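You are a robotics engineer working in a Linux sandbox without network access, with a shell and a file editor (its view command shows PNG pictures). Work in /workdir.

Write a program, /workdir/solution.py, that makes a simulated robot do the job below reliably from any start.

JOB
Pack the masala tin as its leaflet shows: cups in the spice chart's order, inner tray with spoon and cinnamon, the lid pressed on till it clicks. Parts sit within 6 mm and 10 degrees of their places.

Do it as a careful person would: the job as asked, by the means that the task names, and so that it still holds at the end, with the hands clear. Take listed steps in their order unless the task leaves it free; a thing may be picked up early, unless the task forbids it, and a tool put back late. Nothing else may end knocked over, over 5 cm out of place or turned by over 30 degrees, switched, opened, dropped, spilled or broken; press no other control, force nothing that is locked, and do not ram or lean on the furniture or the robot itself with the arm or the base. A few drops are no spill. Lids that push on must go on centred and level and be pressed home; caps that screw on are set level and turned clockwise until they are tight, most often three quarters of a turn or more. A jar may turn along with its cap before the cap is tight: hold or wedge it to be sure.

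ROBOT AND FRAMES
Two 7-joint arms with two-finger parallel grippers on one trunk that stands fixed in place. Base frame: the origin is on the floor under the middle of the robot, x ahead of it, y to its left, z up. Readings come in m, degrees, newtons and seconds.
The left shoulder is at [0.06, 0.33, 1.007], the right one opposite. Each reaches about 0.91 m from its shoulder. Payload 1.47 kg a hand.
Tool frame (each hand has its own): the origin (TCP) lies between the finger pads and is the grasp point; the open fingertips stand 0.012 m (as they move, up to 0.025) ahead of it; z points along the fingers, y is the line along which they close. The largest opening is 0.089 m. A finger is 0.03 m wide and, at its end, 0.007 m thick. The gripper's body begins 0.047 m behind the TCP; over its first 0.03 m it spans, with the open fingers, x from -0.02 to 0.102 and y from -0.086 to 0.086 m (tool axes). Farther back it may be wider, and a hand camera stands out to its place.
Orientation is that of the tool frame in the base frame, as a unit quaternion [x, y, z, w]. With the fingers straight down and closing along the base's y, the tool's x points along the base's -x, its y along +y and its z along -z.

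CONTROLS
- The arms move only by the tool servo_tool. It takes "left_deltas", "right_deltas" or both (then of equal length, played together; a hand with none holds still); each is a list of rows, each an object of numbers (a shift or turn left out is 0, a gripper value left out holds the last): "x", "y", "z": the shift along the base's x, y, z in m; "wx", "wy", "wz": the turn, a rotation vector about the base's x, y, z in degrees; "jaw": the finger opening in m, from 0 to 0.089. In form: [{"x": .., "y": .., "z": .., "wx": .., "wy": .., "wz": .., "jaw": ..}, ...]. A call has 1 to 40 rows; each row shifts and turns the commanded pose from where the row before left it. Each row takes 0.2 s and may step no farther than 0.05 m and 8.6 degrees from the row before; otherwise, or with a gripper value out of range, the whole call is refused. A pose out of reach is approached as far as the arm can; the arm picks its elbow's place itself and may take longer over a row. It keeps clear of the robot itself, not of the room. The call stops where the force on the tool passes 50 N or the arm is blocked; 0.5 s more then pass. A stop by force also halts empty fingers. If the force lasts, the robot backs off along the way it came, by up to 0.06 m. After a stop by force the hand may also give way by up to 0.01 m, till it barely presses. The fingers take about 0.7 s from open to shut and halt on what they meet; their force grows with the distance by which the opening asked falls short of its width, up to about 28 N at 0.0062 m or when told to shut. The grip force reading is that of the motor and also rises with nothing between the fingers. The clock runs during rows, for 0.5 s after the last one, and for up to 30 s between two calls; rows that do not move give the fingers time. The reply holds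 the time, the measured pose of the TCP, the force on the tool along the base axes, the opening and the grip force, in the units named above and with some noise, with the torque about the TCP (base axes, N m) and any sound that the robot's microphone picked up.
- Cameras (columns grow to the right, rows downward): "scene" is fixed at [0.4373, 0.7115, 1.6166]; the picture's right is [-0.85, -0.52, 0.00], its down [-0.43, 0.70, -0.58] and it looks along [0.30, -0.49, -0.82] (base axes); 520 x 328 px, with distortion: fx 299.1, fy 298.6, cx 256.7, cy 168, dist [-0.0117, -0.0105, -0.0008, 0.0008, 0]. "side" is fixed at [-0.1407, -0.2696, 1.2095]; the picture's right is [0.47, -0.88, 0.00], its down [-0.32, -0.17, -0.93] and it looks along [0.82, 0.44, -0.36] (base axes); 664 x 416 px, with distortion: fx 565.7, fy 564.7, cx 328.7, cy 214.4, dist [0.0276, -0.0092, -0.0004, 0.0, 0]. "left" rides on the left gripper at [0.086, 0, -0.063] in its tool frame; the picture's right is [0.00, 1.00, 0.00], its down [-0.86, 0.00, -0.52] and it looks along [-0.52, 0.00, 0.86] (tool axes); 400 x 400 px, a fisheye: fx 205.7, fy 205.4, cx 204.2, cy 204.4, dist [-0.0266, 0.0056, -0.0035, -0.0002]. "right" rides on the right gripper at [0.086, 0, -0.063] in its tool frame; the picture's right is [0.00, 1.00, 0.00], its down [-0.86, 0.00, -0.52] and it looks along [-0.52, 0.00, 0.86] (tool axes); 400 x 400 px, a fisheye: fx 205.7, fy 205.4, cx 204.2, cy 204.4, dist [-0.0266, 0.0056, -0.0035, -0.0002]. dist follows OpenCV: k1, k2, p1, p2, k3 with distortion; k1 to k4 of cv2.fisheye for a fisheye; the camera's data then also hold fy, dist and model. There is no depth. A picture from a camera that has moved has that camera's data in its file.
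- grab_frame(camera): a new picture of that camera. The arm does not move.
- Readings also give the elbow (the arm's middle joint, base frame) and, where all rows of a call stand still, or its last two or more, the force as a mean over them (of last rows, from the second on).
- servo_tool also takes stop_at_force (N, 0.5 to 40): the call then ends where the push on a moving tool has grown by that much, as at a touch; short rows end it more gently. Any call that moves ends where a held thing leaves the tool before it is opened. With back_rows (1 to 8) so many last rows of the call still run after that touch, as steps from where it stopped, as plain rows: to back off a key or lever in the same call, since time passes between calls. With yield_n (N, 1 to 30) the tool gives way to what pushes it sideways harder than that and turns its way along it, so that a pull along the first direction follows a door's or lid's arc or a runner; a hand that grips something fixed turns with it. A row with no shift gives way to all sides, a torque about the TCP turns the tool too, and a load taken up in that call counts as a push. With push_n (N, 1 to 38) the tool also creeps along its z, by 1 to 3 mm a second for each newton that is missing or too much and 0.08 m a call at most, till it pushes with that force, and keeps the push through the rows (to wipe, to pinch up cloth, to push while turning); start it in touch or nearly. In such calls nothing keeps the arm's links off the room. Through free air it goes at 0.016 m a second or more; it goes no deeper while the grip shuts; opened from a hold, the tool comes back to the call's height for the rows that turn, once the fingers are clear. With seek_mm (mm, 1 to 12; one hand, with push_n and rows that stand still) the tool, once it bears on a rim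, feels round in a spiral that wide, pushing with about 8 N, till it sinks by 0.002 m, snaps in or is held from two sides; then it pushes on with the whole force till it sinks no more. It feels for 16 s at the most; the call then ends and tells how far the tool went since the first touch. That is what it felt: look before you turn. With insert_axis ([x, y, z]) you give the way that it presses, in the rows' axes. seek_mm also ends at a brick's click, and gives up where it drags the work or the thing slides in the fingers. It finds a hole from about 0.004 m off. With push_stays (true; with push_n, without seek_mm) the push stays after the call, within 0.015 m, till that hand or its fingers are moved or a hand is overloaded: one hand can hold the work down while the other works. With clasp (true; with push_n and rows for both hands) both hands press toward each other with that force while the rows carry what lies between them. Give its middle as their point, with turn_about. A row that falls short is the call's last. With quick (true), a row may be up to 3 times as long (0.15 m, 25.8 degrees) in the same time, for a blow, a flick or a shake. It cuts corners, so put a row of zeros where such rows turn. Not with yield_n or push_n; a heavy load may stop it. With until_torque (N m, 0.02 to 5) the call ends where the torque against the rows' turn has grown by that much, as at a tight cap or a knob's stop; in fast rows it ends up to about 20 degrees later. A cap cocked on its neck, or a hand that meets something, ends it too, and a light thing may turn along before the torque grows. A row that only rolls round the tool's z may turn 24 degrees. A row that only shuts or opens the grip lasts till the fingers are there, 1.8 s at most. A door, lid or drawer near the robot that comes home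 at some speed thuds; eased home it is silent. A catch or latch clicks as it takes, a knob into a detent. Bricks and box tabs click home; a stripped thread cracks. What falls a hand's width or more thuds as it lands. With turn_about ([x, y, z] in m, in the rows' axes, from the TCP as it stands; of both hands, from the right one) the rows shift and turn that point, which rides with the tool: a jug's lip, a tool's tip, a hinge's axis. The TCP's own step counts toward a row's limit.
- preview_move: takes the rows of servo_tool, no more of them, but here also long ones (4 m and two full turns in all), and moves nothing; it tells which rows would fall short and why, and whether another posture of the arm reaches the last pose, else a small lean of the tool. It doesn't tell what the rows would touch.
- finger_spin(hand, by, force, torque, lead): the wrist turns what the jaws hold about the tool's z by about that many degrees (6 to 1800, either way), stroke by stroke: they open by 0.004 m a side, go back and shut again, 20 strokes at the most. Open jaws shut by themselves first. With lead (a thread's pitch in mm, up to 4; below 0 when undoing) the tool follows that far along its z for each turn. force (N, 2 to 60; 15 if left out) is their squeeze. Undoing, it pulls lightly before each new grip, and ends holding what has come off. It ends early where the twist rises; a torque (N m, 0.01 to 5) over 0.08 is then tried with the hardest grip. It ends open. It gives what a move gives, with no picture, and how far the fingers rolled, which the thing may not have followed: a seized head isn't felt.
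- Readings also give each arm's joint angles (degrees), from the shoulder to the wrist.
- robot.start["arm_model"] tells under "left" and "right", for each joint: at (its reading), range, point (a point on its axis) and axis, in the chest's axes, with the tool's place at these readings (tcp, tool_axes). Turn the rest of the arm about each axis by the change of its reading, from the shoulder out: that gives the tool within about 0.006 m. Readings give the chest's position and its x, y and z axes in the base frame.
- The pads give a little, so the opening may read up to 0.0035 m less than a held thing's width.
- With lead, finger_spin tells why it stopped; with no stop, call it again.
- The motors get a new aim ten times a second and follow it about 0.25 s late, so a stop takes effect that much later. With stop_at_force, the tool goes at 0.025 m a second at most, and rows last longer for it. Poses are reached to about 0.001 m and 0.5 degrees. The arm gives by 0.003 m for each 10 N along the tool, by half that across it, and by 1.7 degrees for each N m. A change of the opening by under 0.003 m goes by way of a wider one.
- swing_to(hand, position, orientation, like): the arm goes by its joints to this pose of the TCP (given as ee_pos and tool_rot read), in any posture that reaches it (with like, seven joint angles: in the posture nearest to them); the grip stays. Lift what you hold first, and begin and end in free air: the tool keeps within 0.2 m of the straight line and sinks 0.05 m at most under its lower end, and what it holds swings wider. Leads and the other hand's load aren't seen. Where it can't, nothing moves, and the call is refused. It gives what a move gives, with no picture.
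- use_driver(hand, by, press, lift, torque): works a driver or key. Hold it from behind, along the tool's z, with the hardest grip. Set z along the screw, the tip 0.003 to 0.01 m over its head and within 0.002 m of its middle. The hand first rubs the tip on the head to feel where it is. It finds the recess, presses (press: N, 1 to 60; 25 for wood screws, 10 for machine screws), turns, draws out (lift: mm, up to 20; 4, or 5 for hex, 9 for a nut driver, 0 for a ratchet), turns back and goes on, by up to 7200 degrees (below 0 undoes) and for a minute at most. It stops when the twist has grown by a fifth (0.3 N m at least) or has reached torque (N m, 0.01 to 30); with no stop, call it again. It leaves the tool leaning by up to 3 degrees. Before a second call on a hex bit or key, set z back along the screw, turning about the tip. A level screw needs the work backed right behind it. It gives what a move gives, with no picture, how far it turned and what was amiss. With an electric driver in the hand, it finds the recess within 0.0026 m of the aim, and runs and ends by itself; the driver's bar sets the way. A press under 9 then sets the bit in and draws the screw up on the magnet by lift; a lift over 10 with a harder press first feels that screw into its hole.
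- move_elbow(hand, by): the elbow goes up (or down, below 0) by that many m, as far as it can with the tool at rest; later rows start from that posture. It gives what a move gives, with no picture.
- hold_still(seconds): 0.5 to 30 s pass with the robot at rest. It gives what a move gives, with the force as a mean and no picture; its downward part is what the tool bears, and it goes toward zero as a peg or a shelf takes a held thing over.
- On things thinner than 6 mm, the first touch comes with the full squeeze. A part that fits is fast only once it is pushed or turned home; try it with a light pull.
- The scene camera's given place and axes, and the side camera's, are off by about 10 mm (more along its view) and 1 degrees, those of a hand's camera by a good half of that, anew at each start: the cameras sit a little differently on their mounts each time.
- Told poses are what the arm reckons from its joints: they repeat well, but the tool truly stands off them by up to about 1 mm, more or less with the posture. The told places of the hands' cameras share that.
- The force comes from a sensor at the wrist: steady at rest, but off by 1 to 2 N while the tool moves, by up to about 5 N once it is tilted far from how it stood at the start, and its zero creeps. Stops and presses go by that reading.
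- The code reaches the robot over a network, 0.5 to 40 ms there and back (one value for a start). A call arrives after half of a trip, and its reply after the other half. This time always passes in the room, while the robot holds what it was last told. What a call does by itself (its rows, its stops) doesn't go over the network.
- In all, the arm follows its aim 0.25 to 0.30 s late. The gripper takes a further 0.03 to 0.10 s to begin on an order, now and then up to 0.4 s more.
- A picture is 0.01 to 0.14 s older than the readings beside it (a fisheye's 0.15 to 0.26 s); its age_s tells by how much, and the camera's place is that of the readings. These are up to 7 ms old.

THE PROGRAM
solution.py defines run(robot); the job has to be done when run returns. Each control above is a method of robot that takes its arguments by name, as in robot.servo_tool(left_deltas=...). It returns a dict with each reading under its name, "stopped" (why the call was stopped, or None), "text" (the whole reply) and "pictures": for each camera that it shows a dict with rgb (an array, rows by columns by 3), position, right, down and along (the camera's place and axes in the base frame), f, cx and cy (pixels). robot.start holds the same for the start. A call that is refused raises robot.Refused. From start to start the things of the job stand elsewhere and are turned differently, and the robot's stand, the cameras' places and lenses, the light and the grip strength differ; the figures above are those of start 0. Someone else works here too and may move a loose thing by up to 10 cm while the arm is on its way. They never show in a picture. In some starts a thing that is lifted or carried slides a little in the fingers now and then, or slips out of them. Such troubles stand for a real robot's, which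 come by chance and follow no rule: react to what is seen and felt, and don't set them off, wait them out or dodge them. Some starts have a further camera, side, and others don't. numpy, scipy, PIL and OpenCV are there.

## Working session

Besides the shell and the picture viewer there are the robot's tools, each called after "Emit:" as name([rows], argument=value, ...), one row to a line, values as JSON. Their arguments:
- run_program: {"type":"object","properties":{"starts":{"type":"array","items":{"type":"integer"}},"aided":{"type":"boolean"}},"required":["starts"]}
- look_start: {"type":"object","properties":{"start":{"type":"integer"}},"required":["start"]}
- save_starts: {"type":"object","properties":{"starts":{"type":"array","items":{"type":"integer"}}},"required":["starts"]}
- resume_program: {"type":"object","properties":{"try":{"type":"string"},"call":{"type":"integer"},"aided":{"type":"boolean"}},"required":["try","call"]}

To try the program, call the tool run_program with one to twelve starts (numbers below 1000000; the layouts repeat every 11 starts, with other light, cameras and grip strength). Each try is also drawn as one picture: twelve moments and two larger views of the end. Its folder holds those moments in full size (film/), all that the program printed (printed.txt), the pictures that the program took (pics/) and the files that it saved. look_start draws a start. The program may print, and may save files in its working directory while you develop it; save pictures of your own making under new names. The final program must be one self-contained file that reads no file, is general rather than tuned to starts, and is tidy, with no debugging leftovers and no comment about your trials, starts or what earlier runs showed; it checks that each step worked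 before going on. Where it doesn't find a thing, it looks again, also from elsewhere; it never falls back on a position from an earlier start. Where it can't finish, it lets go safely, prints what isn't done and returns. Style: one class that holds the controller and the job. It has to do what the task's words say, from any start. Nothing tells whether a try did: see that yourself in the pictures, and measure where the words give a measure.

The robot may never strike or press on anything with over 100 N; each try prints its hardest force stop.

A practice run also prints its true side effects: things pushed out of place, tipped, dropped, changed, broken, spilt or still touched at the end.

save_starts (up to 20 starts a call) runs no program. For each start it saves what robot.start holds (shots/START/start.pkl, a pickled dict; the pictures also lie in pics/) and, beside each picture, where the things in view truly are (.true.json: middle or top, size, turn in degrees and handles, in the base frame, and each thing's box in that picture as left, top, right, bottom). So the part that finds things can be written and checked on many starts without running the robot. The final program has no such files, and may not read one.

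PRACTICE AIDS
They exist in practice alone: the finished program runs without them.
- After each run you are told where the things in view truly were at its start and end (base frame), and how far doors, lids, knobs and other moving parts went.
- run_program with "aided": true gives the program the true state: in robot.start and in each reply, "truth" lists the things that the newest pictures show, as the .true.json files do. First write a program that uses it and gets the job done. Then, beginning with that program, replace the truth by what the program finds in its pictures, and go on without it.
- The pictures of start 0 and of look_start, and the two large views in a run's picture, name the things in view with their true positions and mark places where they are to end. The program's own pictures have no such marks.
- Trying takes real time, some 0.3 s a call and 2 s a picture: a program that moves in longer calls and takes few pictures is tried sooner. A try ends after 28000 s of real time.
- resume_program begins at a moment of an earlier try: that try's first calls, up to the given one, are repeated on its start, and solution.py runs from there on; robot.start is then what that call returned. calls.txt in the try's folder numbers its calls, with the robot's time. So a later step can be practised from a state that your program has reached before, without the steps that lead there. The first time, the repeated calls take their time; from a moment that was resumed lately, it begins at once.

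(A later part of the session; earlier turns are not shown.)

```bash
cd /workdir && awk 'length>120 {print FILENAME": "FNR": "length}' core.py job.py; wc -l core.py job.py good_023.py; cat core.py
```

```text
job.py: 412: 124
   583 core.py
   595 job.py
  1121 good_023.py
  2299 total
"""Packs the masala tin as its leaflet shows, by sight of the two hand cameras and by touch.

The left hand puts every part in; the right hand brings it the parts that it cannot reach.
Lengths are in metres, angles in degrees, places in the base frame.
"""
import functools
import itertools
from types import SimpleNamespace

import cv2
import numpy as np
from scipy.ndimage import gaussian_filter1d
from scipy.optimize import least_squares, minimize
from scipy.spatial.transform import Rotation

# ---------------------------------------------------------------- the room and the robot

TABLE = 0.74
TABLE_X, TABLE_Y = (0.50, 0.88), (-0.48, 0.76)  # the table's top in front of the leaflet and the chart
LEAFLET_LEAN = 0.52
SHOULDERS = {'left': np.array([0.06, 0.33, 1.007]), 'right': np.array([0.06, -0.33, 1.007])}
PARKS = {'left': np.array([0.56, 0.40, 0.94]), 'right': np.array([0.55, -0.33, 0.95])}
ELBOW_UP = [0, -10, 0, 125, 0, 55, 0]
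CAMERA = np.array([0.086, 0.0, -0.063])
OPEN = 0.089
HALF_PAD = 0.015
PACKING_TILTS = range(0, 31, 2)
# Where the cameras look over the table from: hand, the camera's place, the tool's yaw.
STANDS = [('left', (0.67, 0.52, 1.03), 10), ('left', (0.64, 0.40, 0.98), 80), ('left', (0.67, 0.28, 1.03), 0),
          ('left', (0.67, 0.04, 1.03), -20), ('left', (0.65, 0.10, 0.98), -80),
          ('right', (0.65, -0.26, 0.98), -70), ('right', (0.68, -0.28, 1.03), 0),
          ('right', (0.68, -0.08, 1.03), 20), ('right', (0.64, -0.05, 0.98), 80)]

# ---------------------------------------------------------------- the tin and its parts

TIN_FLOOR, CUP_RIMS, TIN_RIM = TABLE + 0.004, TABLE + 0.040, TABLE + 0.062
TIN_INSIDE = 0.0876
CARRY = TIN_RIM + 0.014
# The spice chart: each cup's bearing from the tin's middle, counted from straight ahead; the salt stands in the middle.
CHART = {'turmeric': 0, 'mustard': 60, 'chilli': 120, 'cardamom': 180, 'clove': -120, 'coriander': -60}
CHART_RADIUS = 0.0575
FRAMES = {'spoon': 0.042, 'cinnamon': -0.042}
CUPS = ('chilli', 'mustard', 'turmeric', 'salt', 'coriander', 'clove', 'cardamom')
STEPS = CUPS + ('tray', 'cinnamon', 'spoon', 'lid')
TOPPLED = 'toppled cup'
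# radius, height: its bulk; seat: the level of its foot when packed; ring: height and radius of the edge it is seen by;
# width, opening: the fingers' gap on it and on the way to it; hold: the height of their tips over its foot;
# repeat: the turn that leaves it alike.
PARTS = {name: SimpleNamespace(radius=0.0277, height=0.036, seat=TIN_FLOOR, ring=(0.0355, 0.0269),
                               width=0.0545, opening=0.075, hold=0.026, repeat=None) for name in CUPS}
PARTS.update(
    tin=SimpleNamespace(radius=0.091, height=0.062, seat=TABLE, ring=(0.0615, 0.0884)),
    tray=SimpleNamespace(radius=0.086, height=0.019, seat=CUP_RIMS, ring=(0.0115, 0.085),
                         width=0.017, opening=0.036, hold=0.006, repeat=180),
    cinnamon=SimpleNamespace(radius=0.039, height=0.012, seat=CUP_RIMS + 0.003, ring=None,
                             width=0.023, opening=0.045, hold=0.002, repeat=180),
    spoon=SimpleNamespace(radius=0.039, height=0.011, seat=CUP_RIMS + 0.003, ring=None,
                          width=0.012, opening=0.036, hold=0.002, repeat=360),
    lid=SimpleNamespace(radius=0.094, height=0.038, seat=TABLE + 0.052, ring=(0.013, 0.0941),
                        width=0.029, opening=0.05, hold=0.022, repeat=None))
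PARTS[TOPPLED] = SimpleNamespace(radius=0.033, height=0.055, seat=TABLE, ring=None,
                                 width=0.0545, opening=0.08, hold=0.013, repeat=180)
# Width, opening and hold for what may also be gripped by its ends.
BY_ENDS = {'spoon': (0.076, OPEN, 0.001), TOPPLED: (0.036, 0.062, 0.018)}
# Colours are logarithms relative to the table's wood: brightness, red - green, green - blue; for spices also grain.
SPICES = {'chilli': (-0.35, 0.56, -0.08, 0.05), 'mustard': (-0.65, -0.20, -0.19, 0.07),
          'turmeric': (0.40, 0.04, 0.68, 0.05), 'salt': (0.80, -0.24, -0.17, 0.05),
          'coriander': (0.0, -0.11, 0.13, 0.18), 'clove': (-0.35, 0.05, -0.05, 0.09),
          'cardamom': (0.0, -0.47, 0.34, 0.15)}
SPICE_SPREAD = (0.3, 0.07, 0.08, 0.08)
MIRRORED_WOOD = (-0.4, 0.1, 0.17)
# For the long parts: the mix of the channels in which each stands out, its own colour, and its outline's height.
STICKS = {'cinnamon': SimpleNamespace(mix=(-0.1, 2.0, -0.75), colour=(-0.13, 0.15, 0.08), level=0.005),
          'spoon': SimpleNamespace(mix=(0.03, -0.6, 1.0), colour=(0.38, -0.03, 0.17), level=0.008)}
STICK_SPREAD = (0.35, 0.07, 0.1)
# Kinds of round edges: the channel and the derivative that show it, their gain, and how far outside the ring it lies.
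EDGES = {'rim': ('bright', 2, -180, 0.0), 'disc': ('bright', 1, -35, 0.0),
         'salt': ('grey', 1, -35, 0.0012), 'spice': ('blue', 1, 20, -0.0011)}


# ---------------------------------------------------------------- geometry

def heading(degrees):
    angle = np.radians(degrees)
    return np.stack([np.cos(angle), np.sin(angle)], -1)


def bearing(vector):
    return float(np.degrees(np.arctan2(vector[1], vector[0])))


def wrapped(degrees, repeat=360):
    return (degrees + repeat / 2) % repeat - repeat / 2


def turned(points, degrees):
    cos, sin = heading(degrees)
    return np.asarray(points) @ np.array([[cos, sin], [-sin, cos]])


def length(vectors):
    return np.linalg.norm(vectors, axis=-1)


def at_height(xy, z):
    xy = np.asarray(xy, float)
    return np.concatenate([xy, np.broadcast_to(z, xy.shape[:-1])[..., None]], -1)


def square(half, step):
    side = np.arange(-np.ceil(half / step), np.ceil(half / step) + 1) * step
    return np.dstack(np.meshgrid(side, side, indexing='ij'))


def on_table(xy, margin=0.0):
    x, y = xy[..., 0], xy[..., 1]
    return (x > TABLE_X[0] + margin) & (x < TABLE_X[1] - margin) & (y > TABLE_Y[0] + margin) & (y < TABLE_Y[1] - margin)


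def tool_axes(yaw, tilt):
    """Fingers down, the camera's side toward yaw, and the fingers leaning that way by tilt."""
    return Rotation.from_euler('ZYX', [yaw, -tilt, 180], degrees=True).as_matrix()


def finger_length(gap):
    """How far the fingertips stand ahead of the TCP at this opening."""
    return np.sqrt(0.055 ** 2 - (gap / 2 - 0.009) ** 2) - 0.0304


def corner_drop(tilt):
    """How far the lower corner of a leaning fingertip lies under its middle."""
    return HALF_PAD * np.sin(np.radians(abs(tilt)))


def lower_corners(gap):
    """The point, in tool axes, between those corners of the fingertips that are lowest when the tool leans."""
    return [-HALF_PAD, 0, finger_length(gap)]


def gripper_boxes(gap):
    """The extents, in tool axes, of the gripper's body and of each finger's pad, rib and links."""
    tip, inner = finger_length(gap), gap / 2
    boxes = [((-0.021, 0.021), (-0.06, 0.06), (-0.077, -0.047))]
    for side in (1, -1):
        boxes += [((-HALF_PAD, HALF_PAD), (side * inner, side * (inner + 0.007)), (tip - 0.045, tip)),
                  ((-0.008, 0.008), (side * inner, side * (inner + 0.014)), (tip - 0.045, tip - 0.008)),
                  ((-0.014, 0.014), (side * inner, side * (inner + 0.041)), (-0.06, tip - 0.045))]
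    return boxes


@functools.lru_cache
def gripper_points(gap):
    """Points all over the gripper, its camera and the wrist, in tool axes."""
    boxes = gripper_boxes(gap) + [((0.02, 0.102), (-0.04, 0.04), (-0.077, -0.047)),
                                  ((-0.04, 0.04), (-0.04, 0.04), (-0.16, -0.09))]
    return np.array([point for box in boxes for point in itertools.product(*(np.linspace(*span, 5) for span in box))])


def ahead(hand, point):
    """The yaw at which a hand points from its shoulder to this place."""
    return bearing(point[:2] - SHOULDERS[hand][:2])


def in_reach(hand, tcp, tool, spare=0.0):
    """Whether the arm gets its wrist to where this pose needs it, with so much to spare."""
    wrist = tcp - 0.247 * tool[:, 2] - SHOULDERS[hand]
    along = wrist @ tool[:, 2]
    return np.hypot(along, np.sqrt(wrist @ wrist - along ** 2) - 0.076) < 0.634 - spare


def make_hold(name, twist, tilt):
    """A way to hold a part: the tool's yaw against the part's, its tilt, and the part's foot in tool axes."""
    part, by_ends = PARTS[name], name in BY_ENDS and 45 < abs(twist) < 135
    width, opening, height = BY_ENDS[name] if by_ends else (part.width, part.opening, part.hold)
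    tip = [-0.005 * (name == 'spoon') * np.cos(np.radians(twist)), 0, height + (name not in CUPS) * corner_drop(tilt)]
    return SimpleNamespace(name=name, twist=twist, tilt=tilt, by_ends=by_ends, width=width, opening=opening,
                           offset=[0, 0, finger_length(width)] - tip @ tool_axes(0, tilt))


def pose_for(hold, xy, base, yaw):
    """The tool's pose, at this yaw, that has the held part's foot at this place."""
    tool = tool_axes(yaw, hold.tilt)
    return at_height(xy, base) - tool @ hold.offset, tool


def can_work(hand, hold, xy, base, yaw, spare=0.0):
    """Whether a hand can lift a part from this place, clear of the wall, the leaflet and the parked hand."""
    tcp, tool = pose_for(hold, xy, base, yaw)
    if abs(yaw) > 110 or not all(in_reach(hand, tcp + [0, 0, lift], tool, spare) for lift in (0, CARRY - base)):
        return False
    x, y, z = (tcp + gripper_points(OPEN) @ tool.T).T
    own_side = tcp[1] > -0.17 if hand == 'left' else tcp[1] < 0.17
    return own_side and y.min() > TABLE_Y[0] and np.all(x < TABLE_X[1] + LEAFLET_LEAN * (z - TABLE))


# ---------------------------------------------------------------- pictures

def camera_pose(view, mount):
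    """The camera's true place and axes, given the error of its mount (shift and turn in its own axes)."""
    return view.told_place + view.told_axes @ mount[:3], view.told_axes @ Rotation.from_rotvec(mount[3:]).as_matrix()


def project(view, points):
    seen = (points - view.place) @ view.axes
    radius = np.hypot(seen[..., 0], seen[..., 1]) + 1e-12
    angle = np.arctan2(radius, seen[..., 2])
    bent = angle * np.polyval(view.lens, angle ** 2)
    return (seen[..., :2] * (bent / radius)[..., None] * view.focal + view.centre).astype(np.float32)


def rays(view, pixels):
    """The directions of pixels in the camera's axes."""
    flat = (pixels - view.centre) / view.focal
    angle = bent = length(flat) + 1e-12
    for _ in range(6):
        angle = bent / np.polyval(view.lens, angle ** 2)
    return np.concatenate([flat * (np.sin(angle) / bent)[..., None], np.cos(angle)[..., None]], -1)


def read(image, pixels):
    return cv2.remap(image, pixels[..., 0], pixels[..., 1], cv2.INTER_LINEAR)


def is_free(view, pixels):
    return read(view.free, pixels) > 0.99


def hide(view, points):
    """Marks the part of the picture that a body with these corners covers."""
    hull = cv2.convexHull(project(view, points.reshape(-1, 3)).round().astype(np.int32))
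    cv2.fillConvexPoly(view.free, hull, 0.0)
    cv2.polylines(view.free, [hull], True, 0.0, 6)


def make_view(picture, hand, tcp, tool, gap, mount):
    """A hand camera's picture with its geometry, the pixels free of the gripper, and colours relative to the wood."""
    left, _, right = np.linalg.svd(np.column_stack([picture['right'], picture['down'], picture['along']]))
    view = SimpleNamespace(hand=hand, told_place=np.array(picture['position']), told_axes=left @ right,
                           focal=np.array([picture['f'], picture['fy']]), lens=np.r_[picture['dist'][::-1], 1.0],
                           centre=np.array([picture['cx'], picture['cy']]))
    view.place, view.axes = camera_pose(view, mount)
    rgb = np.asarray(picture['rgb'], np.float32)
    pixels = np.dstack(np.meshgrid(np.arange(rgb.shape[1]), np.arange(rgb.shape[0]))).astype(np.float32)
    view.free = (length(pixels - view.centre) < 1.02 * view.focal[0]).astype(np.float32)
    for box in gripper_boxes(gap):
        hide(view, tcp + np.array(list(itertools.product(*box))) @ tool.T)
    view.bright = np.log(rgb @ np.float32([0.2, 0.4, 0.4]) + 12)
    red, green, blue = np.moveaxis(np.log(cv2.GaussianBlur(rgb, (0, 0), 0.7) + 8), -1, 0)
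    view.blue = np.sqrt(rgb[..., 2] / 16)
    view.colour = np.dstack([green, red - green, green - blue])
    way, colour = rays(view, pixels[::4, ::4]) @ view.axes.T, view.colour[::4, ::4]
    ground = view.place + way * (TABLE - view.place[2]) / np.minimum(way[..., 2:], -1e-3)
    table = (view.free[::4, ::4] > 0) & on_table(ground)
    wood = table & (colour[..., 1] > 0.12) & (colour[..., 2] > 0.08)
    view.colour -= np.median(colour[wood if wood.sum() > 50 else view.free[::4, ::4] > 0], axis=0)
    view.grey = view.colour @ np.float32([0.2, -2.3, -1.3])
    return view


def pixel_size(view, point):
    return length(point - view.place) / view.focal[0]


def slant(view, xy, z):
    """The tangent of the angle between the line of sight to a point and the vertical."""
    return length(xy - view.place[:2]) / (view.place[2] - z)


def top_view(view, z, coarseness):
    """A grid on the level z over the part of the table that the camera sees steeply, its step and its pixels."""
    height = view.place[2] - z
    step = coarseness * height / view.focal[0]
    x, y = (np.arange(max(low - 0.05, middle - 1.5 * height), min(high + 0.08, middle + 1.5 * height), step)
            for (low, high), middle in zip((TABLE_X, TABLE_Y), view.place))
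    grid = np.dstack(np.meshgrid(x, y, indexing='ij'))
    return grid, step, project(view, at_height(grid, z))


def correlate(image, kernel):
    return cv2.filter2D(image.astype(np.float32), -1, kernel.astype(np.float32), borderType=cv2.BORDER_CONSTANT)


def peaks(score, least, apart, most):
    """Indices of the highest local maxima."""
    score, size = score.astype(np.float32), 2 * int(apart) + 1
    found = np.argwhere((score >= cv2.dilate(score, np.ones((size, size), np.uint8))) & (score > least))
    return sorted(map(tuple, found), key=lambda index: -score[index])[:most]


def patch(view, xy, z, inner, outer):
    """The colours of the visible part of an annulus."""
    offsets = square(outer, outer / 10)
    pixels = project(view, at_height(xy + offsets, z))
    return read(view.colour, pixels)[(length(offsets) >= inner) & (length(offsets) <= outer) & is_free(view, pixels)]


def ring_candidates(view, z, radius, slack, most):
    """Middles round which thin bright lines run in a circle of about this radius."""
    grid, step, pixels = top_view(view, z, 1.0)
    smooth = cv2.GaussianBlur(read(view.bright, pixels), (0, 0), 1.1)
    xx, xy, yy = (cv2.Sobel(smooth, cv2.CV_32F, across, 2 - across, ksize=3) / 4 for across in (0, 1, 2))
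    skew = np.hypot(xx - yy, 2 * xy) + 1e-9
    vote = is_free(view, pixels) * np.clip((skew - xx - yy) / 0.04, 0, 1) / skew
    offsets = square(radius + 3 * (slack + step), step)
    band = np.exp(-0.5 * ((length(offsets) - radius) / max(slack, step)) ** 2)
    twice = 2 * np.arctan2(offsets[..., 1], offsets[..., 0])
< truncated lines 313-325 >
... ((reach, stretch), (4 * step, min(stretch, 3 * step))):
        middle = int((1.42 * shift + grow) / step) + 14
        across = np.arange(-middle, middle + 1) * step
        pixels = project(view, at_height(circle[:2] + normals[:, None] * (circle[2] + across)[None, :, None], z))
        free = is_free(view, pixels)
        response = gain * gaussian_filter1d(read(getattr(view, channel), pixels), 3.0, axis=1, order=order) * free
        tries = np.stack(np.meshgrid(*(np.linspace(-span, span, 2 * int(np.clip(span / step / 2, 3, 12)) + 1)
                                       for span in (shift, shift, grow))), -1).reshape(-1, 3)
        columns = np.rint(tries @ modes.T / step).astype(int) + middle
        scores = np.tanh(response)[rows, columns].mean(1)
        best = scores.argmax()
        origin, circle = circle, circle + tries[best]
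    window = response[rows[:, None], columns[best][:, None] + np.arange(-4, 5)]
    top = window[:, 1:-1].argmax(1) + 1
    before, peak, after = (window[rows, top + k] for k in (-1, 0, 1))
    good = (peak > 0.3) & (peak >= before) & (peak >= after)
    fraction = np.clip(0.5 * (before - after) / np.minimum(before - 2 * peak + after, -1e-9), -1, 1)
    outward = (columns[best] - middle + top - 4 + fraction) * step
    unknowns = 3 if stretch else 2
    for _ in range(4):
        miss = outward - modes @ (circle - origin)
        root = np.sqrt(good * np.tanh(np.abs(peak)) / (1 + (miss / (1.5 * step)) ** 2))
        circle[:unknowns] += np.linalg.lstsq(modes[:, :unknowns] * root[:, None], miss * root, rcond=0.05)[0]
    good &= np.abs(outward - modes @ (circle - origin)) < 2.5 * step
    edge = project(view, at_height(origin[:2] + normals * (origin[2] + outward)[:, None], z))[good]
    seen = free[rows, columns[best]].mean()
    return SimpleNamespace(xy=circle[:2], radius=circle[2] - outset, score=scores[best] / max(seen, 0.2),
                           seen=seen, edge=edge)


def spice_in(view, xy, rim):
    """The spice that a cup holds, or None if its colour is like none of them."""
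    colours = patch(view, xy, rim - 0.009, 0.0, 0.013)
    if len(colours) < 100:
        return None
    looks = np.r_[np.median(colours, axis=0), colours[:, 0].std()]
    misfit = {name: length((looks - usual) / SPICE_SPREAD) for name, usual in SPICES.items()}
    name = min(misfit, key=misfit.get)
    return name if misfit[name] < 4.5 else None


def sighting(view, name, base, fit, yaw=0.0):
    """A thing as one picture shows it; its rank is higher for a clear, whole and steep sight."""
    return SimpleNamespace(name=name, xy=fit.xy, base=base, yaw=yaw, upright=True, lost=False, fit=fit, view=view,
                           rank=fit.score * np.sqrt(fit.seen) - 0.15 * slant(view, fit.xy, base))


def fit_cup(view, name, xy, base, reach):
    """A cup's top. Among steel a spice's own border is clearer than the rim, and on the wood the salt's may be."""
    height, radius = PARTS[name].ring
    fit = fit_ring(view, xy, base + height, radius, reach, 0.002, 'rim' if name == 'salt' or base == TABLE else 'spice')
    if name == 'salt' and base == TABLE and fit.score < 0.65:
        fit = fit_ring(view, xy, base + height, radius, reach, 0.002, 'salt')
    return fit


def see_cups(view, base, doubt=0.0, expected=()):
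    """The cups on this level, sought also where they are expected. doubt is the share by which sizes may seem wrong."""
    height, radius = PARTS['salt'].ring
    rim, found = base + height, []
    places = [(xy, 0.003) for xy in ring_candidates(view, rim, radius, 0.001, 12)]
    for xy, reach in places + [(thing.xy, 0.006) for thing in expected]:
        name = spice_in(view, xy, rim)
        if name and slant(view, xy, rim) < 1.15:
            fit = fit_cup(view, name, xy, base, reach)
            least, slack = (0.45, 0.003) if (name, base) == ('salt', TIN_FLOOR) else (0.65, 0.002 + doubt * radius)
            if fit.score > least and fit.seen > 0.55 and abs(fit.radius - radius) < slack:
                found.append(sighting(view, name, base, fit))
    return found


def see_toppled(view):
    """Cups that lie on their side on the table: grey patches, streaked along their axis and cut off at both ends."""
    z, found = TABLE + 0.048, []
    grid, step, pixels = top_view(view, z, 1.0)
    apart = length(square(0.034, step))
    core, inner, around = (mask / mask.sum() for mask in (apart < 0.014, apart < 0.021, np.abs(apart - 0.031) < 0.003))
    contrast = correlate(read(view.grey, pixels), inner - around) * (correlate(is_free(view, pixels), inner) > 0.99)
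    by_x, by_y = np.gradient(cv2.GaussianBlur(read(view.bright, pixels), (0, 0), 0.001 / step))
    streaks = np.dstack([correlate(by_y ** 2 - by_x ** 2, core), correlate(-2 * by_x * by_y, core)])
    lines = np.dstack(np.meshgrid([-0.011, 0.011, -0.025, 0.025], np.linspace(-0.012, 0.012, 9)))
    for index in peaks(contrast * on_table(grid), 0.33, 0.03 / step, 6):
        xy, yaw = grid[index], bearing(streaks[index]) / 2
        grey = np.median(read(view.grey, project(view, at_height(xy + turned(lines, yaw), z))), axis=0)
        fit = SimpleNamespace(xy=xy, score=np.min(grey[:2] - grey[2:]), seen=1.0)
        if fit.score > 0.28 and slant(view, xy, z) < 0.9:
            found.append(sighting(view, TOPPLED, TABLE, fit, yaw))
    return found


def shows_base(view, middle, yaw):
    """Whether the end of a toppled cup that faces this way is its base, which mirrors the wood, and not its mouth."""
    along, across = np.meshgrid(np.arange(0.013, 0.028, 0.0005), np.linspace(-0.012, 0.012, 13))
    lines = at_height(middle[:2] + turned(np.dstack([along, across]), yaw), middle[2])
    misfit = length((np.median(read(view.colour, project(view, lines)), axis=0) - MIRRORED_WOOD) / (0.4, 0.06, 0.08))
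    return np.sum(misfit < 1.4) > 4


def see_discs(view, name, base, doubt=0.0, share=0.55):
    """The tin, the tray or the lid on this level, if at least this share of its edge is in sight."""
    height, radius = PARTS[name].ring
    slack, found = 0.0015 + doubt * radius, []
    for xy in ring_candidates(view, base + height, radius, 0.002, 3):
        fit = fit_ring(view, xy, base + height, radius, 0.006, slack, kind='rim' if name == 'tin' else 'disc')
        if (fit.score > 0.68 and fit.seen > share and slant(view, fit.xy, base + height) < 1.1
                and abs(fit.radius - radius) < slack + 0.0005):
            found.append(sighting(view, name, base, fit))
    return found


def frames_yaw(view, xy, base):
    """The direction of the tray's two frames, or None if they do not stand out."""
    along, across = np.linspace(-0.038, 0.038, 20), np.arange(-20, 21) * 0.0004
    lines = np.concatenate([np.dstack(np.meshgrid(along, offset + across, indexing='ij'))
                            for offset in (-0.0595, -0.025, 0.025, 0.0595)])
    blur = pixel_size(view, at_height(xy, base)) / 0.0004
    yaws, scores = np.arange(-90, 90, 0.5), []
    for yaw in yaws:
        pixels = project(view, at_height(xy + turned(lines, yaw), base + 0.005))
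        bend = gaussian_filter1d(read(view.bright, pixels), blur, axis=1, order=2) * blur ** 2 * is_free(view, pixels)
        scores.append(np.mean(np.tanh(bend / 0.02).reshape(4, len(along), -1).mean(1)[:, 10:-10] ** 2))
    scores = gaussian_filter1d(scores, 2.0, mode='wrap')
    return yaws[scores.argmax()] if scores.max() > 3 * np.median(scores) else None


def see_packed_tray(view, middle):
    """The tray in the tin with this middle, known by its dark knob and its frames; or None."""
    height, radius = PARTS['tray'].ring
    fit = fit_ring(view, middle, CUP_RIMS + height, radius - 0.001, 0.003, 0.001, kind='disc')
    knob, around = (patch(view, fit.xy, CUP_RIMS + 0.017, *span)[:, 0] for span in ((0.0, 0.004), (0.016, 0.022)))
    if len(knob) == 0 or len(around) == 0 or np.median(around) - np.median(knob) < 0.3:
        return None
    yaw = frames_yaw(view, fit.xy, CUP_RIMS)
    return None if yaw is None else sighting(view, 'tray', CUP_RIMS, fit, yaw)


def stick_shape(name, local):
    """How far points lie inside the outline of the cinnamon or the spoon (bowl toward +x), and how they stand out."""
    along, across = local[..., 0], np.abs(local[..., 1])
    if name == 'cinnamon':
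        depth = np.minimum(0.037 - np.abs(along), 0.0115 - across)
        return depth, np.clip(depth / 0.002 + 0.5, 0, 1) * (1 + 0.5 * np.exp(-(across / 0.002) ** 2))
    handle = np.minimum(0.0055 - across, 0.026 - np.abs(along + 0.012))
    depth = np.maximum(0.013 - np.hypot(along - 0.025, across), handle)
    return depth, np.clip(depth / 0.002 + 0.5, 0, 1)


def stick_candidates(view, name, z):
    """Places and turns at which the top view is most like the part's outline."""
    grid, step, pixels = top_view(view, z, 2.0)
    mixed = cv2.GaussianBlur(view.colour @ np.float32(STICKS[name].mix), (0, 0), 0.8)
    image = read(mixed, pixels) * is_free(view, pixels)
    offsets = square(0.047, step)
    best, turn = np.zeros(image.shape), np.zeros(image.shape)
    for yaw in range(0, PARTS[name].repeat, 12):
        depth, shape = stick_shape(name, turned(offsets, -yaw))
        window = (depth > -0.008) / np.sum(depth > -0.008)
        shape = shape - np.sum(window * shape)
        spread = correlate(image ** 2, window) - correlate(image, window) ** 2
        score = correlate(image, window * shape) / np.sqrt((spread + 0.03 ** 2) * np.sum(window * shape ** 2))
        turn[score > best] = yaw
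        best = np.maximum(best, score)
    return [(grid[index], turn[index]) for index in peaks(best * on_table(grid), 0.4, 0.02 / step, 3)]


def fit_stick(view, name, xy, yaw, z):
    """The place and turn near these at which the picture is most like the part's outline."""
    image = view.colour @ np.float32(STICKS[name].mix)
    local = square(0.046, 0.0013)
    depth, shape = stick_shape(name, local)
    local, shape, depth = local[depth > -0.007][None], shape[depth > -0.007], depth[depth > -0.007]

    def pixels(pose):
        return project(view, at_height(pose[:2] / 1000 + turned(local, pose[2]), z))

    def unlikeness(pose):
        where = pixels(pose)
        (own, shared), (_, spread) = np.cov(shape, read(image, where)[0], aweights=read(view.free, where)[0] + 1e-6)
        return -shared / np.sqrt(own * (spread + 0.02 ** 2) + 1e-12)

    start = np.r_[1000 * xy, yaw]
    best = minimize(unlikeness, start, method='Nelder-Mead',
                    options={'initial_simplex': start + 3 * np.eye(4, 3, -1), 'xatol': 0.1, 'fatol': 1e-3})
    free = is_free(view, pixels(best.x))[0]
    inside = read(view.colour, pixels(best.x))[0][free & (depth > 0.002)]
    misfit = length((np.median(inside, axis=0) - STICKS[name].colour) / STICK_SPREAD) if len(inside) else np.inf
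    return SimpleNamespace(xy=best.x[:2] / 1000, yaw=wrapped(best.x[2], PARTS[name].repeat), score=-best.fun,
                           seen=free.mean(), misfit=misfit)


def shows_hollow(view, spoon):
    """Whether the spoon's bowl shows the bright rim that it has only when it lies the right way up."""
    bowl = spoon.xy + 0.025 * heading(spoon.yaw)
    return fit_ring(view, bowl, spoon.base + 0.0105, 0.012, 0.002, 0.0003).score > 0.56


def see_sticks(view, name, base, expected=()):
    """The cinnamon or the spoon on this level. Where it is expected, a fainter likeness will do."""
    z, found = base + STICKS[name].level, []
    places = [(xy, yaw, 0.74) for xy, yaw in stick_candidates(view, name, z)]
    for xy, yaw, least in places + [(thing.xy, thing.yaw, 0.58) for thing in expected]:
        fits = [fit_stick(view, name, xy, yaw + flip, z) for flip in range(0, PARTS[name].repeat, 180)]
        fit = max(fits, key=lambda fit: fit.score)
        if fit.score > least and fit.misfit < 3.5 and fit.seen > 0.75 and slant(view, fit.xy, z) < 1.15:
            found.append(sighting(view, name, base, fit, fit.yaw))
            found[-1].upright = name != 'spoon' or shows_hollow(view, found[-1])
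    return found


def see(view, name, base, expected=()):
    """The best sighting of a thing on this level, or None."""
    if name in CUPS:
        found = [cup for cup in see_cups(view, base, expected=expected) if cup.name == name]
    elif name in STICKS:
        found = see_sticks(view, name, base, expected)
    else:
        found = see_discs(view, name, base)
    best = max(found, key=lambda thing: thing.rank, default=None)
    if best and name == 'tray':
        best.yaw = frames_yaw(view, best.xy, base)
    return best if best and best.yaw is not None else None


def see_tin(view, expected):
    """The middle of the tin, or None. Where it is expected, a short stretch of its rim will do."""
    height, radius = PARTS['tin'].ring
    fit = fit_ring(view, expected, TABLE + height, radius, 0.006, 0.0)
    found = [tin.xy for tin in see_discs(view, 'tin', TABLE, share=0.3)] + [fit.xy] * int(fit.score > 0.6)
    return min(found, key=lambda xy: length(xy - expected) // 0.01, default=None)


def see_round_things(view, doubt=0.0):
    """The cups, tin, tray and lid on the table. Of two discs in one place the clearer one counts."""
    discs = []
    for disc in sorted((disc for name in ('tin', 'tray', 'lid') for disc in see_discs(view, name, TABLE, doubt)),
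                       key=lambda disc: -disc.fit.score):
        if all(length(disc.xy - other.xy) > 0.12 for other in discs):
            discs.append(disc)
    return discs + see_cups(view, TABLE, doubt)


def fit_mounts(sightings):
    """The errors of the two cameras' mounts with which all views agree best on the edges of the round things."""
    sightings = [seen for seen in sightings if seen.name != 'salt']
    places = {name: np.median([seen.xy for seen in sightings if seen.name == name], axis=0)
              for name in sorted({seen.name for seen in sightings})}
    edges = [(seen, list(places).index(seen.name), rays(seen.view, seen.fit.edge))
             for seen in sightings if length(seen.xy - places[seen.name]) < 0.025]

    def misses(unknowns):
        mounts, middles = dict(zip(SHOULDERS, unknowns[:12].reshape(2, 6))), unknowns[12:].reshape(-1, 2)
        errors = [unknowns[:12] / np.tile([0.003] * 3 + [0.005] * 3, 2)]
        for seen, index, directions in edges:
            height, radius = PARTS[seen.name].ring
            place, axes = camera_pose(seen.view, mounts[seen.view.hand])
            way = directions @ axes.T
            distance = (TABLE + height - place[2]) / way[:, 2]
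            miss = length(place[:2] + way[:, :2] * distance[:, None] - middles[index]) - radius
            errors.append(miss / distance * seen.view.focal[0])
        return np.concatenate(errors)

    start = np.r_[np.zeros(12), np.ravel(list(places.values()))]
    for loss in ('soft_l1', 'cauchy'):
        start = least_squares(misses, start, loss=loss, f_scale=0.5, x_scale=0.001, max_nfev=40).x
    return dict(zip(SHOULDERS, start[:12].reshape(2, 6)))
```

```bash
cd /workdir && sed -n 1,420p job.py
```

```text
# ---------------------------------------------------------------- the controller and the job

class TinPacker:
    """A step that goes wrong raises InterruptedError and is taken up anew; RuntimeError ends the job."""

    def __init__(self, robot):
        self.robot = robot
        self.reply = robot.start
        self.hand = 'left'
        self.held = None
        self.mounts = {hand: np.zeros(6) for hand in SHOULDERS}
        self.things = {}
        self.pattern_turn = 0.0
        self.tries = dict.fromkeys(STEPS, 0)
        self.clicked = False

    # ------------------------------------------------------------ moving the working hand

    def pose(self):
        tool = Rotation.from_quat(self.reply[self.hand + '_tool_rot']).as_matrix()
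        return np.array(self.reply[self.hand + '_ee_pos']), tool

    def gap(self):
        return self.reply[self.hand + '_finger_gap']

    def foot(self):
        """Where the middle of the held part's underside is."""
        tcp, tool = self.pose()
        return tcp + tool @ self.held.offset

    def play(self, rows, **options):
        """Runs rows, listens for the lid's click and notices when what the hand holds is gone."""
        self.reply = self.robot.servo_tool(**{self.hand + '_deltas': rows}, **options)
        hold = self.held
        if not hold:
            return
        heard = ' '.join(line for line in self.reply['text'].splitlines() if 'heard' in line)
        self.clicked |= hold.name == 'lid' and ('snap' in heard or 'click' in heard)
        if self.gap() < hold.width - 0.005 or 'left the tool' in (self.reply['stopped'] or ''):
            self.things[hold.name].xy, self.things[hold.name].lost = self.foot()[:2], True
            self.held = None
            self.set_jaw(hold.width + 0.007)
            raise InterruptedError(f'the {hold.name} slipped out of the fingers')

    def set_jaw(self, *openings):
        self.play([row for opening in openings for row in ({'jaw': float(opening)}, {}, {})])

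    def move(self, tcp, tool, step=0.03, jaw=None, touch=None):
        """Goes straight to a pose, or with touch until it meets that force. Tells how far it is from there."""
        options = {'stop_at_force': touch} if touch else {}
        for _ in range(3):
            place, axes = self.pose()
            turn = Rotation.from_matrix(tool @ axes.T).as_rotvec(degrees=True)
            count = int(np.ceil(max(length(tcp - place) / step, length(turn) / 7, 1)))
            row = dict(zip(('x', 'y', 'z', 'wx', 'wy', 'wz'), (np.r_[tcp - place, turn] / count).tolist()))
            if jaw is not None:
                row['jaw'] = jaw
            self.play([row] * min(count, 38) + [{}, {}], **options)
            short = length(tcp - self.pose()[0])
            if short < 0.0012 or self.reply['stopped']:
                break
        return short

    def go(self, tcp, tool, jaw=None):
        """A move through free air."""
        if self.move(tcp, tool, 0.02 if self.held else 0.035, jaw) > 0.006:
            raise InterruptedError(f'the {self.hand} arm fell short ({self.reply["stopped"]})')

    def rise(self):
        """Straight up until the fingers and what they hold are above everything on the table."""
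        tcp, tool = self.pose()
        tips = tcp[2] + finger_length(self.gap()) * tool[2, 2] - HALF_PAD * abs(tool[2, 0])
        lowest = self.foot()[2] if self.held else tips
        if lowest < CARRY - 0.003:
            self.move(tcp + [0, 0, CARRY - lowest], tool, 0.012 if self.held else 0.02)

    def park(self):
        """Takes the hand aside. An arm whose posture has drifted is straightened, or its elbow would swing wide."""
        self.rise()
        self.go(PARKS[self.hand], tool_axes(0, 10), OPEN)
        if np.abs(np.subtract(self.reply[self.hand + '_joint angles'], ELBOW_UP)).max() > 15:
            self.straighten(self.hand)

    def straighten(self, hand):
        """Swings an arm that is in free air to its usual posture, elbow up."""
        self.reply = self.robot.swing_to(hand=hand, position=(PARKS[hand] + [-0.03, 0, 0.05]).tolist(), like=ELBOW_UP,
                                         orientation=Rotation.from_matrix(tool_axes(0, 10)).as_quat().tolist())

    def use(self, hand):
        """Makes this the working hand, with the other one out of its way."""
        if hand != self.hand:
            self.park()
            self.hand = hand
        self.rise()

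    # ------------------------------------------------------------ looking

    def shoot(self):
        return (self.robot.grab_frame(camera=self.hand)['pictures'][self.hand], self.hand, *self.pose(), self.gap())

    def view_of(self, shot):
        return make_view(*shot, self.mounts[shot[1]])

    def look(self):
        """A view from where the hand is. What the hand holds is measured and then masked."""
        view = self.view_of(self.shoot())
        if self.held:
            part = PARTS[self.held.name]
            if part.ring:
                self.measure_hold(view)
            outline = self.foot()[:2] + (part.radius + 0.002) * heading(np.arange(0, 360, 15))
            top = part.ring[0] if part.ring else part.height
            hide(view, np.array([at_height(outline, self.foot()[2] + z) for z in (0.0, top)]))
        return view

    def measure_hold(self, view):
        """Finds from the place and size of a held round part's edge whether it has slid along the finger pads."""
        name, foot, (height, radius) = self.held.name, self.foot(), PARTS[self.held.name].ring
        kind = 'rim' if name == 'salt' else 'spice' if name in CUPS else 'disc'
        fit = fit_ring(view, foot[:2], foot[2] + height, radius, 0.008, 0.08 * radius, kind)
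        if fit.score > 0.8:
            middle = view.place + radius / fit.radius * (at_height(fit.xy, foot[2] + height) - view.place)
            slide = (middle - [0, 0, height] - foot) @ self.pose()[1] * [1, 0, 1]
            self.held.offset = self.held.offset + slide * min(1, length(slide) / 0.003)

    def aim(self, hand, camera, yaw):
        """Brings a hand's camera to this place, or as near as the arm reaches."""
        self.use(hand)
        for back, tilt in itertools.product(np.arange(0, 0.3, 0.01), range(12, 32, 2)):
            tool = tool_axes(yaw, tilt)
            tcp = camera - tool @ CAMERA - at_height(back * heading(ahead(hand, camera)), 0.0)
            if in_reach(hand, tcp, tool):
                return self.go(tcp, tool, OPEN)
        raise InterruptedError('no place to look from is in reach')

    def survey(self):
        """Looks over the table with both hands, finds how their cameras truly sit, and notes where things are."""
        for hand in SHOULDERS:
            self.straighten(hand)
        shots = []
        for hand, camera, yaw in STANDS:
            self.aim(hand, np.array(camera), yaw)
            shots.append(self.shoot())
        for doubt in (0.05, 0.01):
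            sightings = [seen for shot in shots for seen in see_round_things(self.view_of(shot), doubt)]
            if len(sightings) < 8:
                raise RuntimeError('too little is seen on the table')
            self.mounts = fit_mounts(sightings)
        views = [self.view_of(shot) for shot in shots]
        sightings = [seen for view in views for seen in see_round_things(view)]
        sightings += [seen for view in views for name in STICKS for seen in see_sticks(view, name, TABLE)]
        self.things = {seen.name: seen for seen in sorted(sightings, key=lambda seen: seen.rank)}
        if 'tray' in self.things:
            self.spot(self.things['tray'].view, 'tray')

    def in_tin(self, xy):
        return 'tin' in self.things and length(xy - self.things['tin'].xy) < TIN_INSIDE

    def see_on(self, view, name, base):
        """A part on this level: on the table and outside the tin, or on a higher one and inside it. Or None."""
        known = self.things.get(name)
        if name == TOPPLED:
            return next((cup for cup in see_toppled(view) if self.room_at(cup.xy[None], name)[0] > 0.01), None)
        if name == 'tray' and base != TABLE:
            return see_packed_tray(view, self.things['tin'].xy) if 'tin' in self.things else None
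        seen = see(view, name, base, [known] if known and known.base == base else [])
        return seen if seen and (name == 'tin' or self.in_tin(seen.xy) == (base != TABLE)) else None

    def spot(self, view, name):
        """Looks for a thing on each level that it can lie on, and notes its place. Tells whether it is there."""
        levels = {TABLE, PARTS[name].seat} | ({CUP_RIMS} if name in CUPS else set())
        found = [seen for seen in (self.see_on(view, name, base) for base in levels) if seen]
        if found:
            seen = max(found, key=lambda seen: seen.rank)
            if name == 'tin' and name in self.things:
                self.follow_tin(view, seen.xy)
            self.things[name] = seen
        return bool(found)

    def note_others(self, view):
        """Keeps up with round things that have been moved about on the table."""
        for seen in see_round_things(view):
            known = self.things.get(seen.name)
            if seen.rank > 0.7 and seen.name != 'tin' and not self.in_tin(seen.xy):
                if not known or (known.base == TABLE and length(seen.xy - known.xy) > 0.01):
                    self.things[seen.name] = seen

    def search(self, name):
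        """Looks for a thing from above where it last was, then from all over the table. Tells whether it is found."""
        stands = [(hand, np.array(camera) - [0, 0, lower], yaw) for lower in (0, 0.05) for hand, camera, yaw in STANDS]
        if name in self.things:
            last = self.things[name].xy
            hand = 'left' if last[1] > -0.05 else 'right'
            stands.sort(key=lambda stand: length(stand[1][:2] - last))
            stands.insert(0, (hand, at_height(np.maximum(last, (0.62, -0.3)), 0.98), ahead(hand, last)))
        for stand in stands:
            self.aim(*stand)
            view = self.look()
            self.note_others(view)
            if self.spot(view, name):
                return True
        self.things.pop(name, None)
        return False

    def find(self, name):
        """Searches for a thing. A cup that stands nowhere may lie on its side."""
        if not self.search(name) and not (name in CUPS and self.search(TOPPLED)):
            raise RuntimeError(f'the {name} is nowhere to be seen')

    def inside(self):
        """The parts in the tin, the held one apart."""
        return {name: thing for name, thing in self.things.items()
                if thing.base != TABLE and not (self.held and self.held.name == name)}

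    def follow_tin(self, view, middle):
        """Notes the tin's new place and that of all in it. If it has been moved far, it may also have been turned."""
        before, inside, turns = self.things['tin'].xy, self.inside(), []
        if length(middle - before) > 0.01 and 'tray' in inside:
            tray = see_packed_tray(view, middle)
            turns = [wrapped(tray.yaw - inside['tray'].yaw, 180)] if tray else []
        elif length(middle - before) > 0.01:
            turns = [wrapped(bearing(cup.xy - middle) - bearing(inside[cup.name].xy - before))
                     for cup in see_cups(view, TIN_FLOOR) if cup.name in CHART and cup.name in inside]
        turn = float(np.median(turns)) if turns else 0.0
        for thing in inside.values():
            thing.xy, thing.yaw = middle + turned(thing.xy - before, turn), thing.yaw + turn
        self.things['tin'].xy, self.pattern_turn = middle, self.pattern_turn + turn

    def inspect(self):
        """Looks into the tin from above, and notes where it stands and how its top layer lies."""
        tin = self.things['tin']
        for _ in range(3):
            before = tin.xy
            self.aim('left', at_height(before, 0.97), ahead('left', before))
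            view = self.look()
            middle = see_tin(view, before)
            if middle is not None:
                self.follow_tin(view, middle)
                if length(middle - before) < 0.02:
                    break
        else:
            tin.lost = True
            raise InterruptedError('the tin is not where it was')
        inside = self.inside()
        for name, thing in inside.items():
            if not (name in CUPS and 'tray' in inside):
                self.things[name] = self.see_on(view, name, thing.base) or thing

    # ------------------------------------------------------------ where the parts belong

    def goal(self, name):
        """The place and turn that a part is to have."""
        middle, turn, tray = self.things['tin'].xy, self.pattern_turn, self.inside().get('tray')
        if name in CHART:
            return middle + CHART_RADIUS * heading(CHART[name] + turn), turn
        if name in FRAMES and tray:
            turn += wrapped(tray.yaw - turn, 180)
            return tray.xy + turned([0.0, FRAMES[name]], turn), turn
        return middle, turn

    def is_packed(self, name):
        thing, part = self.things.get(name), PARTS[name]
        if name == 'lid':
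            return self.clicked
        if name not in self.inside() or thing.lost or thing.base != part.seat or not thing.upright:
            return False
        xy, yaw = self.goal(name)
        near, square_on = (0.004, 3 if name == 'tray' else 6) if self.tries[name] < 4 else (0.006, 10)
        askew = abs(wrapped(thing.yaw - yaw, part.repeat)) if part.repeat else 0.0
        return length(thing.xy - xy) < near and askew < square_on

    def other_cups(self, name):
        return [thing.xy for other, thing in self.inside().items() if other != name and thing.base == TIN_FLOOR]

    def roomiest(self, name):
        """The point near a cup's place that leaves it most room from the wall and from the cups already in."""
        offsets = square(0.003, 0.00025).reshape(-1, 2)
        places, radius = self.goal(name)[0] + offsets, PARTS[name].radius
        room = np.min([TIN_INSIDE - radius - length(places - self.things['tin'].xy)]
                      + [length(places - other) - 2 * radius for other in self.other_cups(name)], axis=0)
        return places[np.argmax(np.minimum(room, 0.001) - 0.3 * length(offsets))]

    # ------------------------------------------------------------ planning grips

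    def clearance(self, name, base, tcp, tool, gap):
        """The least distance between the gripper, come down to this pose, and the things round a part on this level."""
        points, room = tcp + gripper_points(gap) @ tool.T, 1.0
        for other, thing in self.things.items():
            top = thing.base + PARTS[other].height
            if other == name or top <= base or (other == 'tray' and base > CUP_RIMS):
                continue
            offsets = points[:, :2] - thing.xy
            if other in STICKS:
                beside = -stick_shape(other, turned(offsets, -thing.yaw))[0]
            elif other == 'tin' and base != TABLE:
                beside = TIN_INSIDE - length(offsets)
            else:
                beside = length(offsets) - PARTS[other].radius
            room = min(room, np.maximum(beside, points[:, 2] - top).min())
        return room

    def packing_yaw(self, hold, spare=0.0, shift=0.0):
        """The tool's yaw with which a part held this way can go to its place, were the tin shifted so; or None."""
        part, (xy, turn) = PARTS[hold.name], self.goal(hold.name)
        straight = ahead('left', xy)
        if hold.name in CHART:
            radials = sorted(wrapped(CHART[hold.name] + turn + np.array([0, 180])), key=lambda yaw: abs(yaw - straight))
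            yaws = [yaw + np.clip(straight - yaw, -lean, lean) for yaw in radials for lean in (0, 3, 6)]
        elif part.repeat:
            yaws = [wrapped(turn + hold.twist - straight, part.repeat) + straight]
        else:
            yaws = [straight]
        return next((yaw for yaw in yaws if can_work('left', hold, xy + shift, part.seat, yaw, spare)), None)

    def can_pack(self, names, spare, shift=0.0):
        """Whether the left hand reaches the places of all these parts, were the tin shifted so."""
        return all(any(self.packing_yaw(make_hold(name, 0, tilt), spare, shift) is not None for tilt in PACKING_TILTS)
                   for name in names)

    def room_at(self, spots, *but):
        """How far these spots lie from the nearest thing on the table, the named ones apart."""
        return np.min([length(spots - thing.xy) - PARTS[name].radius for name, thing in self.things.items()
                       if name not in but and thing.base == TABLE] + [np.ones(len(spots))], axis=0)

    def plan_grip(self, hand, name, packing):
        """The most upright and roomy grip on a part, or None; if packing, one with which it can be put in."""
        thing = self.things[name]
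        straight, overturned, plans = ahead(hand, thing.xy), not thing.upright and thing.base == TABLE, []
        if name in ('tray', TOPPLED):
            yaws = thing.yaw + np.arange(0, 360, 90)
        elif name in STICKS:
            yaws = thing.yaw + np.array([0, 180]) + 90 * overturned
        else:
            yaws = straight + np.arange(-90, 91, 15)
        for yaw in wrapped(yaws):
            for tilt in PACKING_TILTS if packing else range(22 if name == TOPPLED else -14 * overturned, 47, 2):
                hold = make_hold(name, wrapped(yaw - thing.yaw), tilt)
                if (can_work(hand, hold, thing.xy, thing.base, yaw)
                        and not (packing and self.packing_yaw(hold, 0.005) is None)):
                    room = self.clearance(name, thing.base, *pose_for(hold, thing.xy, thing.base, yaw), hold.opening)
                    cost = tilt + 0.05 * abs(yaw - straight) + 3000 * max(0.006 - room, 0) + 10 * hold.by_ends
                    plans.append(SimpleNamespace(hand=hand, yaw=yaw, hold=hold, room=room, cost=cost))
                    if room > 0.006 or tilt >= 0:
                        break
        return min(plans, key=lambda plan: plan.cost, default=None)

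    # ------------------------------------------------------------ handling

    def pick(self, plan):
        """Looks at a part once more from just above it, grips it and lifts it."""
        name, hold = plan.hold.name, plan.hold
        part, before = PARTS[name], self.things[name]
        self.use(plan.hand)
        self.go(*pose_for(hold, before.xy, CARRY - part.hold + 0.004, plan.yaw), hold.opening)
        view = self.look()
        self.note_others(view)
        found = self.spot(view, name)
        thing = self.things[name]
        thing.lost = True
        if not found:
            raise InterruptedError(f'the {name} is not where it was')
        turn = wrapped(thing.yaw - before.yaw, part.repeat) if part.repeat else 0.0
        if (length(thing.xy - before.xy) > 0.008 or abs(turn) > 5
                or (thing.base, thing.upright) != (before.base, before.upright)):
            thing.lost = False
            raise InterruptedError(f'the {name} lies otherwise than planned for')
        tcp, tool = pose_for(hold, thing.xy, thing.base, plan.yaw + turn)
        self.go(at_height(tcp[:2], self.pose()[0][2] - 0.004), tool)
        if self.move(tcp, tool, 0.005, touch=5) > 0.004:
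            raise InterruptedError(f'the fingers met something on the way to the {name}')
        self.set_jaw(0.0)
        if abs(self.gap() - hold.width) > 0.004:
            self.set_jaw(hold.opening)
            raise InterruptedError(f'the fingers missed the {name}')
        self.held, thing.lost = hold, False
        self.rise()

    def release(self, base, yaw):
        """Opens the fingers, at first so little that they guide a part that drops, and draws them up."""
        hold, thing = self.held, self.things[self.held.name]
        thing.xy, thing.base, thing.yaw = self.foot()[:2], base, yaw - hold.twist
        self.held = None
        self.set_jaw(self.gap() + 0.003, self.gap() + 0.007)
        self.rise()

    def put_down(self):
        """Sets the held part on a free spot that suits the left hand, turned as nearly as may be as it is to end."""
        hold, part = self.held, PARTS[self.held.name]
        self.rise()
        spots = (square(0.4, 0.02) + (0.6, 0.3)).reshape(-1, 2)
        spots = spots[on_table(spots, part.radius + 0.015) & (spots[:, 1] > -0.11)]
        room = self.room_at(spots, hold.name)
        cost = (10 * np.maximum(max(part.radius, 0.05) + 0.02 - room, 0) + 0.3 * length(spots - self.foot()[:2])
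                + 2 * np.maximum(length(spots - SHOULDERS['left'][:2]) - 0.65, 0) + np.maximum(0.61 - spots[:, 0], 0))
        for index in np.argsort(cost):
            xy = spots[index]
            yaw = ahead(self.hand, xy)
            if part.repeat and not hold.by_ends:
                yaw = np.clip(wrapped(hold.twist + self.pattern_turn, part.repeat), -90, 90)
            if (room[index] > part.radius + 0.008 and can_work(self.hand, hold, xy, TABLE, yaw)
                    and self.clearance(hold.name, TABLE, *pose_for(hold, xy, TABLE, yaw), hold.width + 0.007) > 0.003):
                self.go(*pose_for(hold, xy, CARRY, yaw))
                self.move(*pose_for(hold, xy, TABLE - 0.002, yaw), 0.004, touch=4)
                if self.foot()[2] < TABLE + 0.02:
                    return self.release(TABLE, yaw)
                self.rise()
        raise RuntimeError(f'there is no room to put the {hold.name} down')

    def roll_over(self, tilt):
        """Sets the held thing down with the tool leaning so that it falls the right way up. It is then to be found anew."""
        hold = self.held
        hold.offset += [0, 0, PARTS[hold.name].height / 2] @ (tool_axes(0, hold.tilt) - tool_axes(0, tilt))
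        hold.tilt = tilt
        self.put_down()
        del self.things[hold.name]
        self.park()

    def relay(self, name):
```

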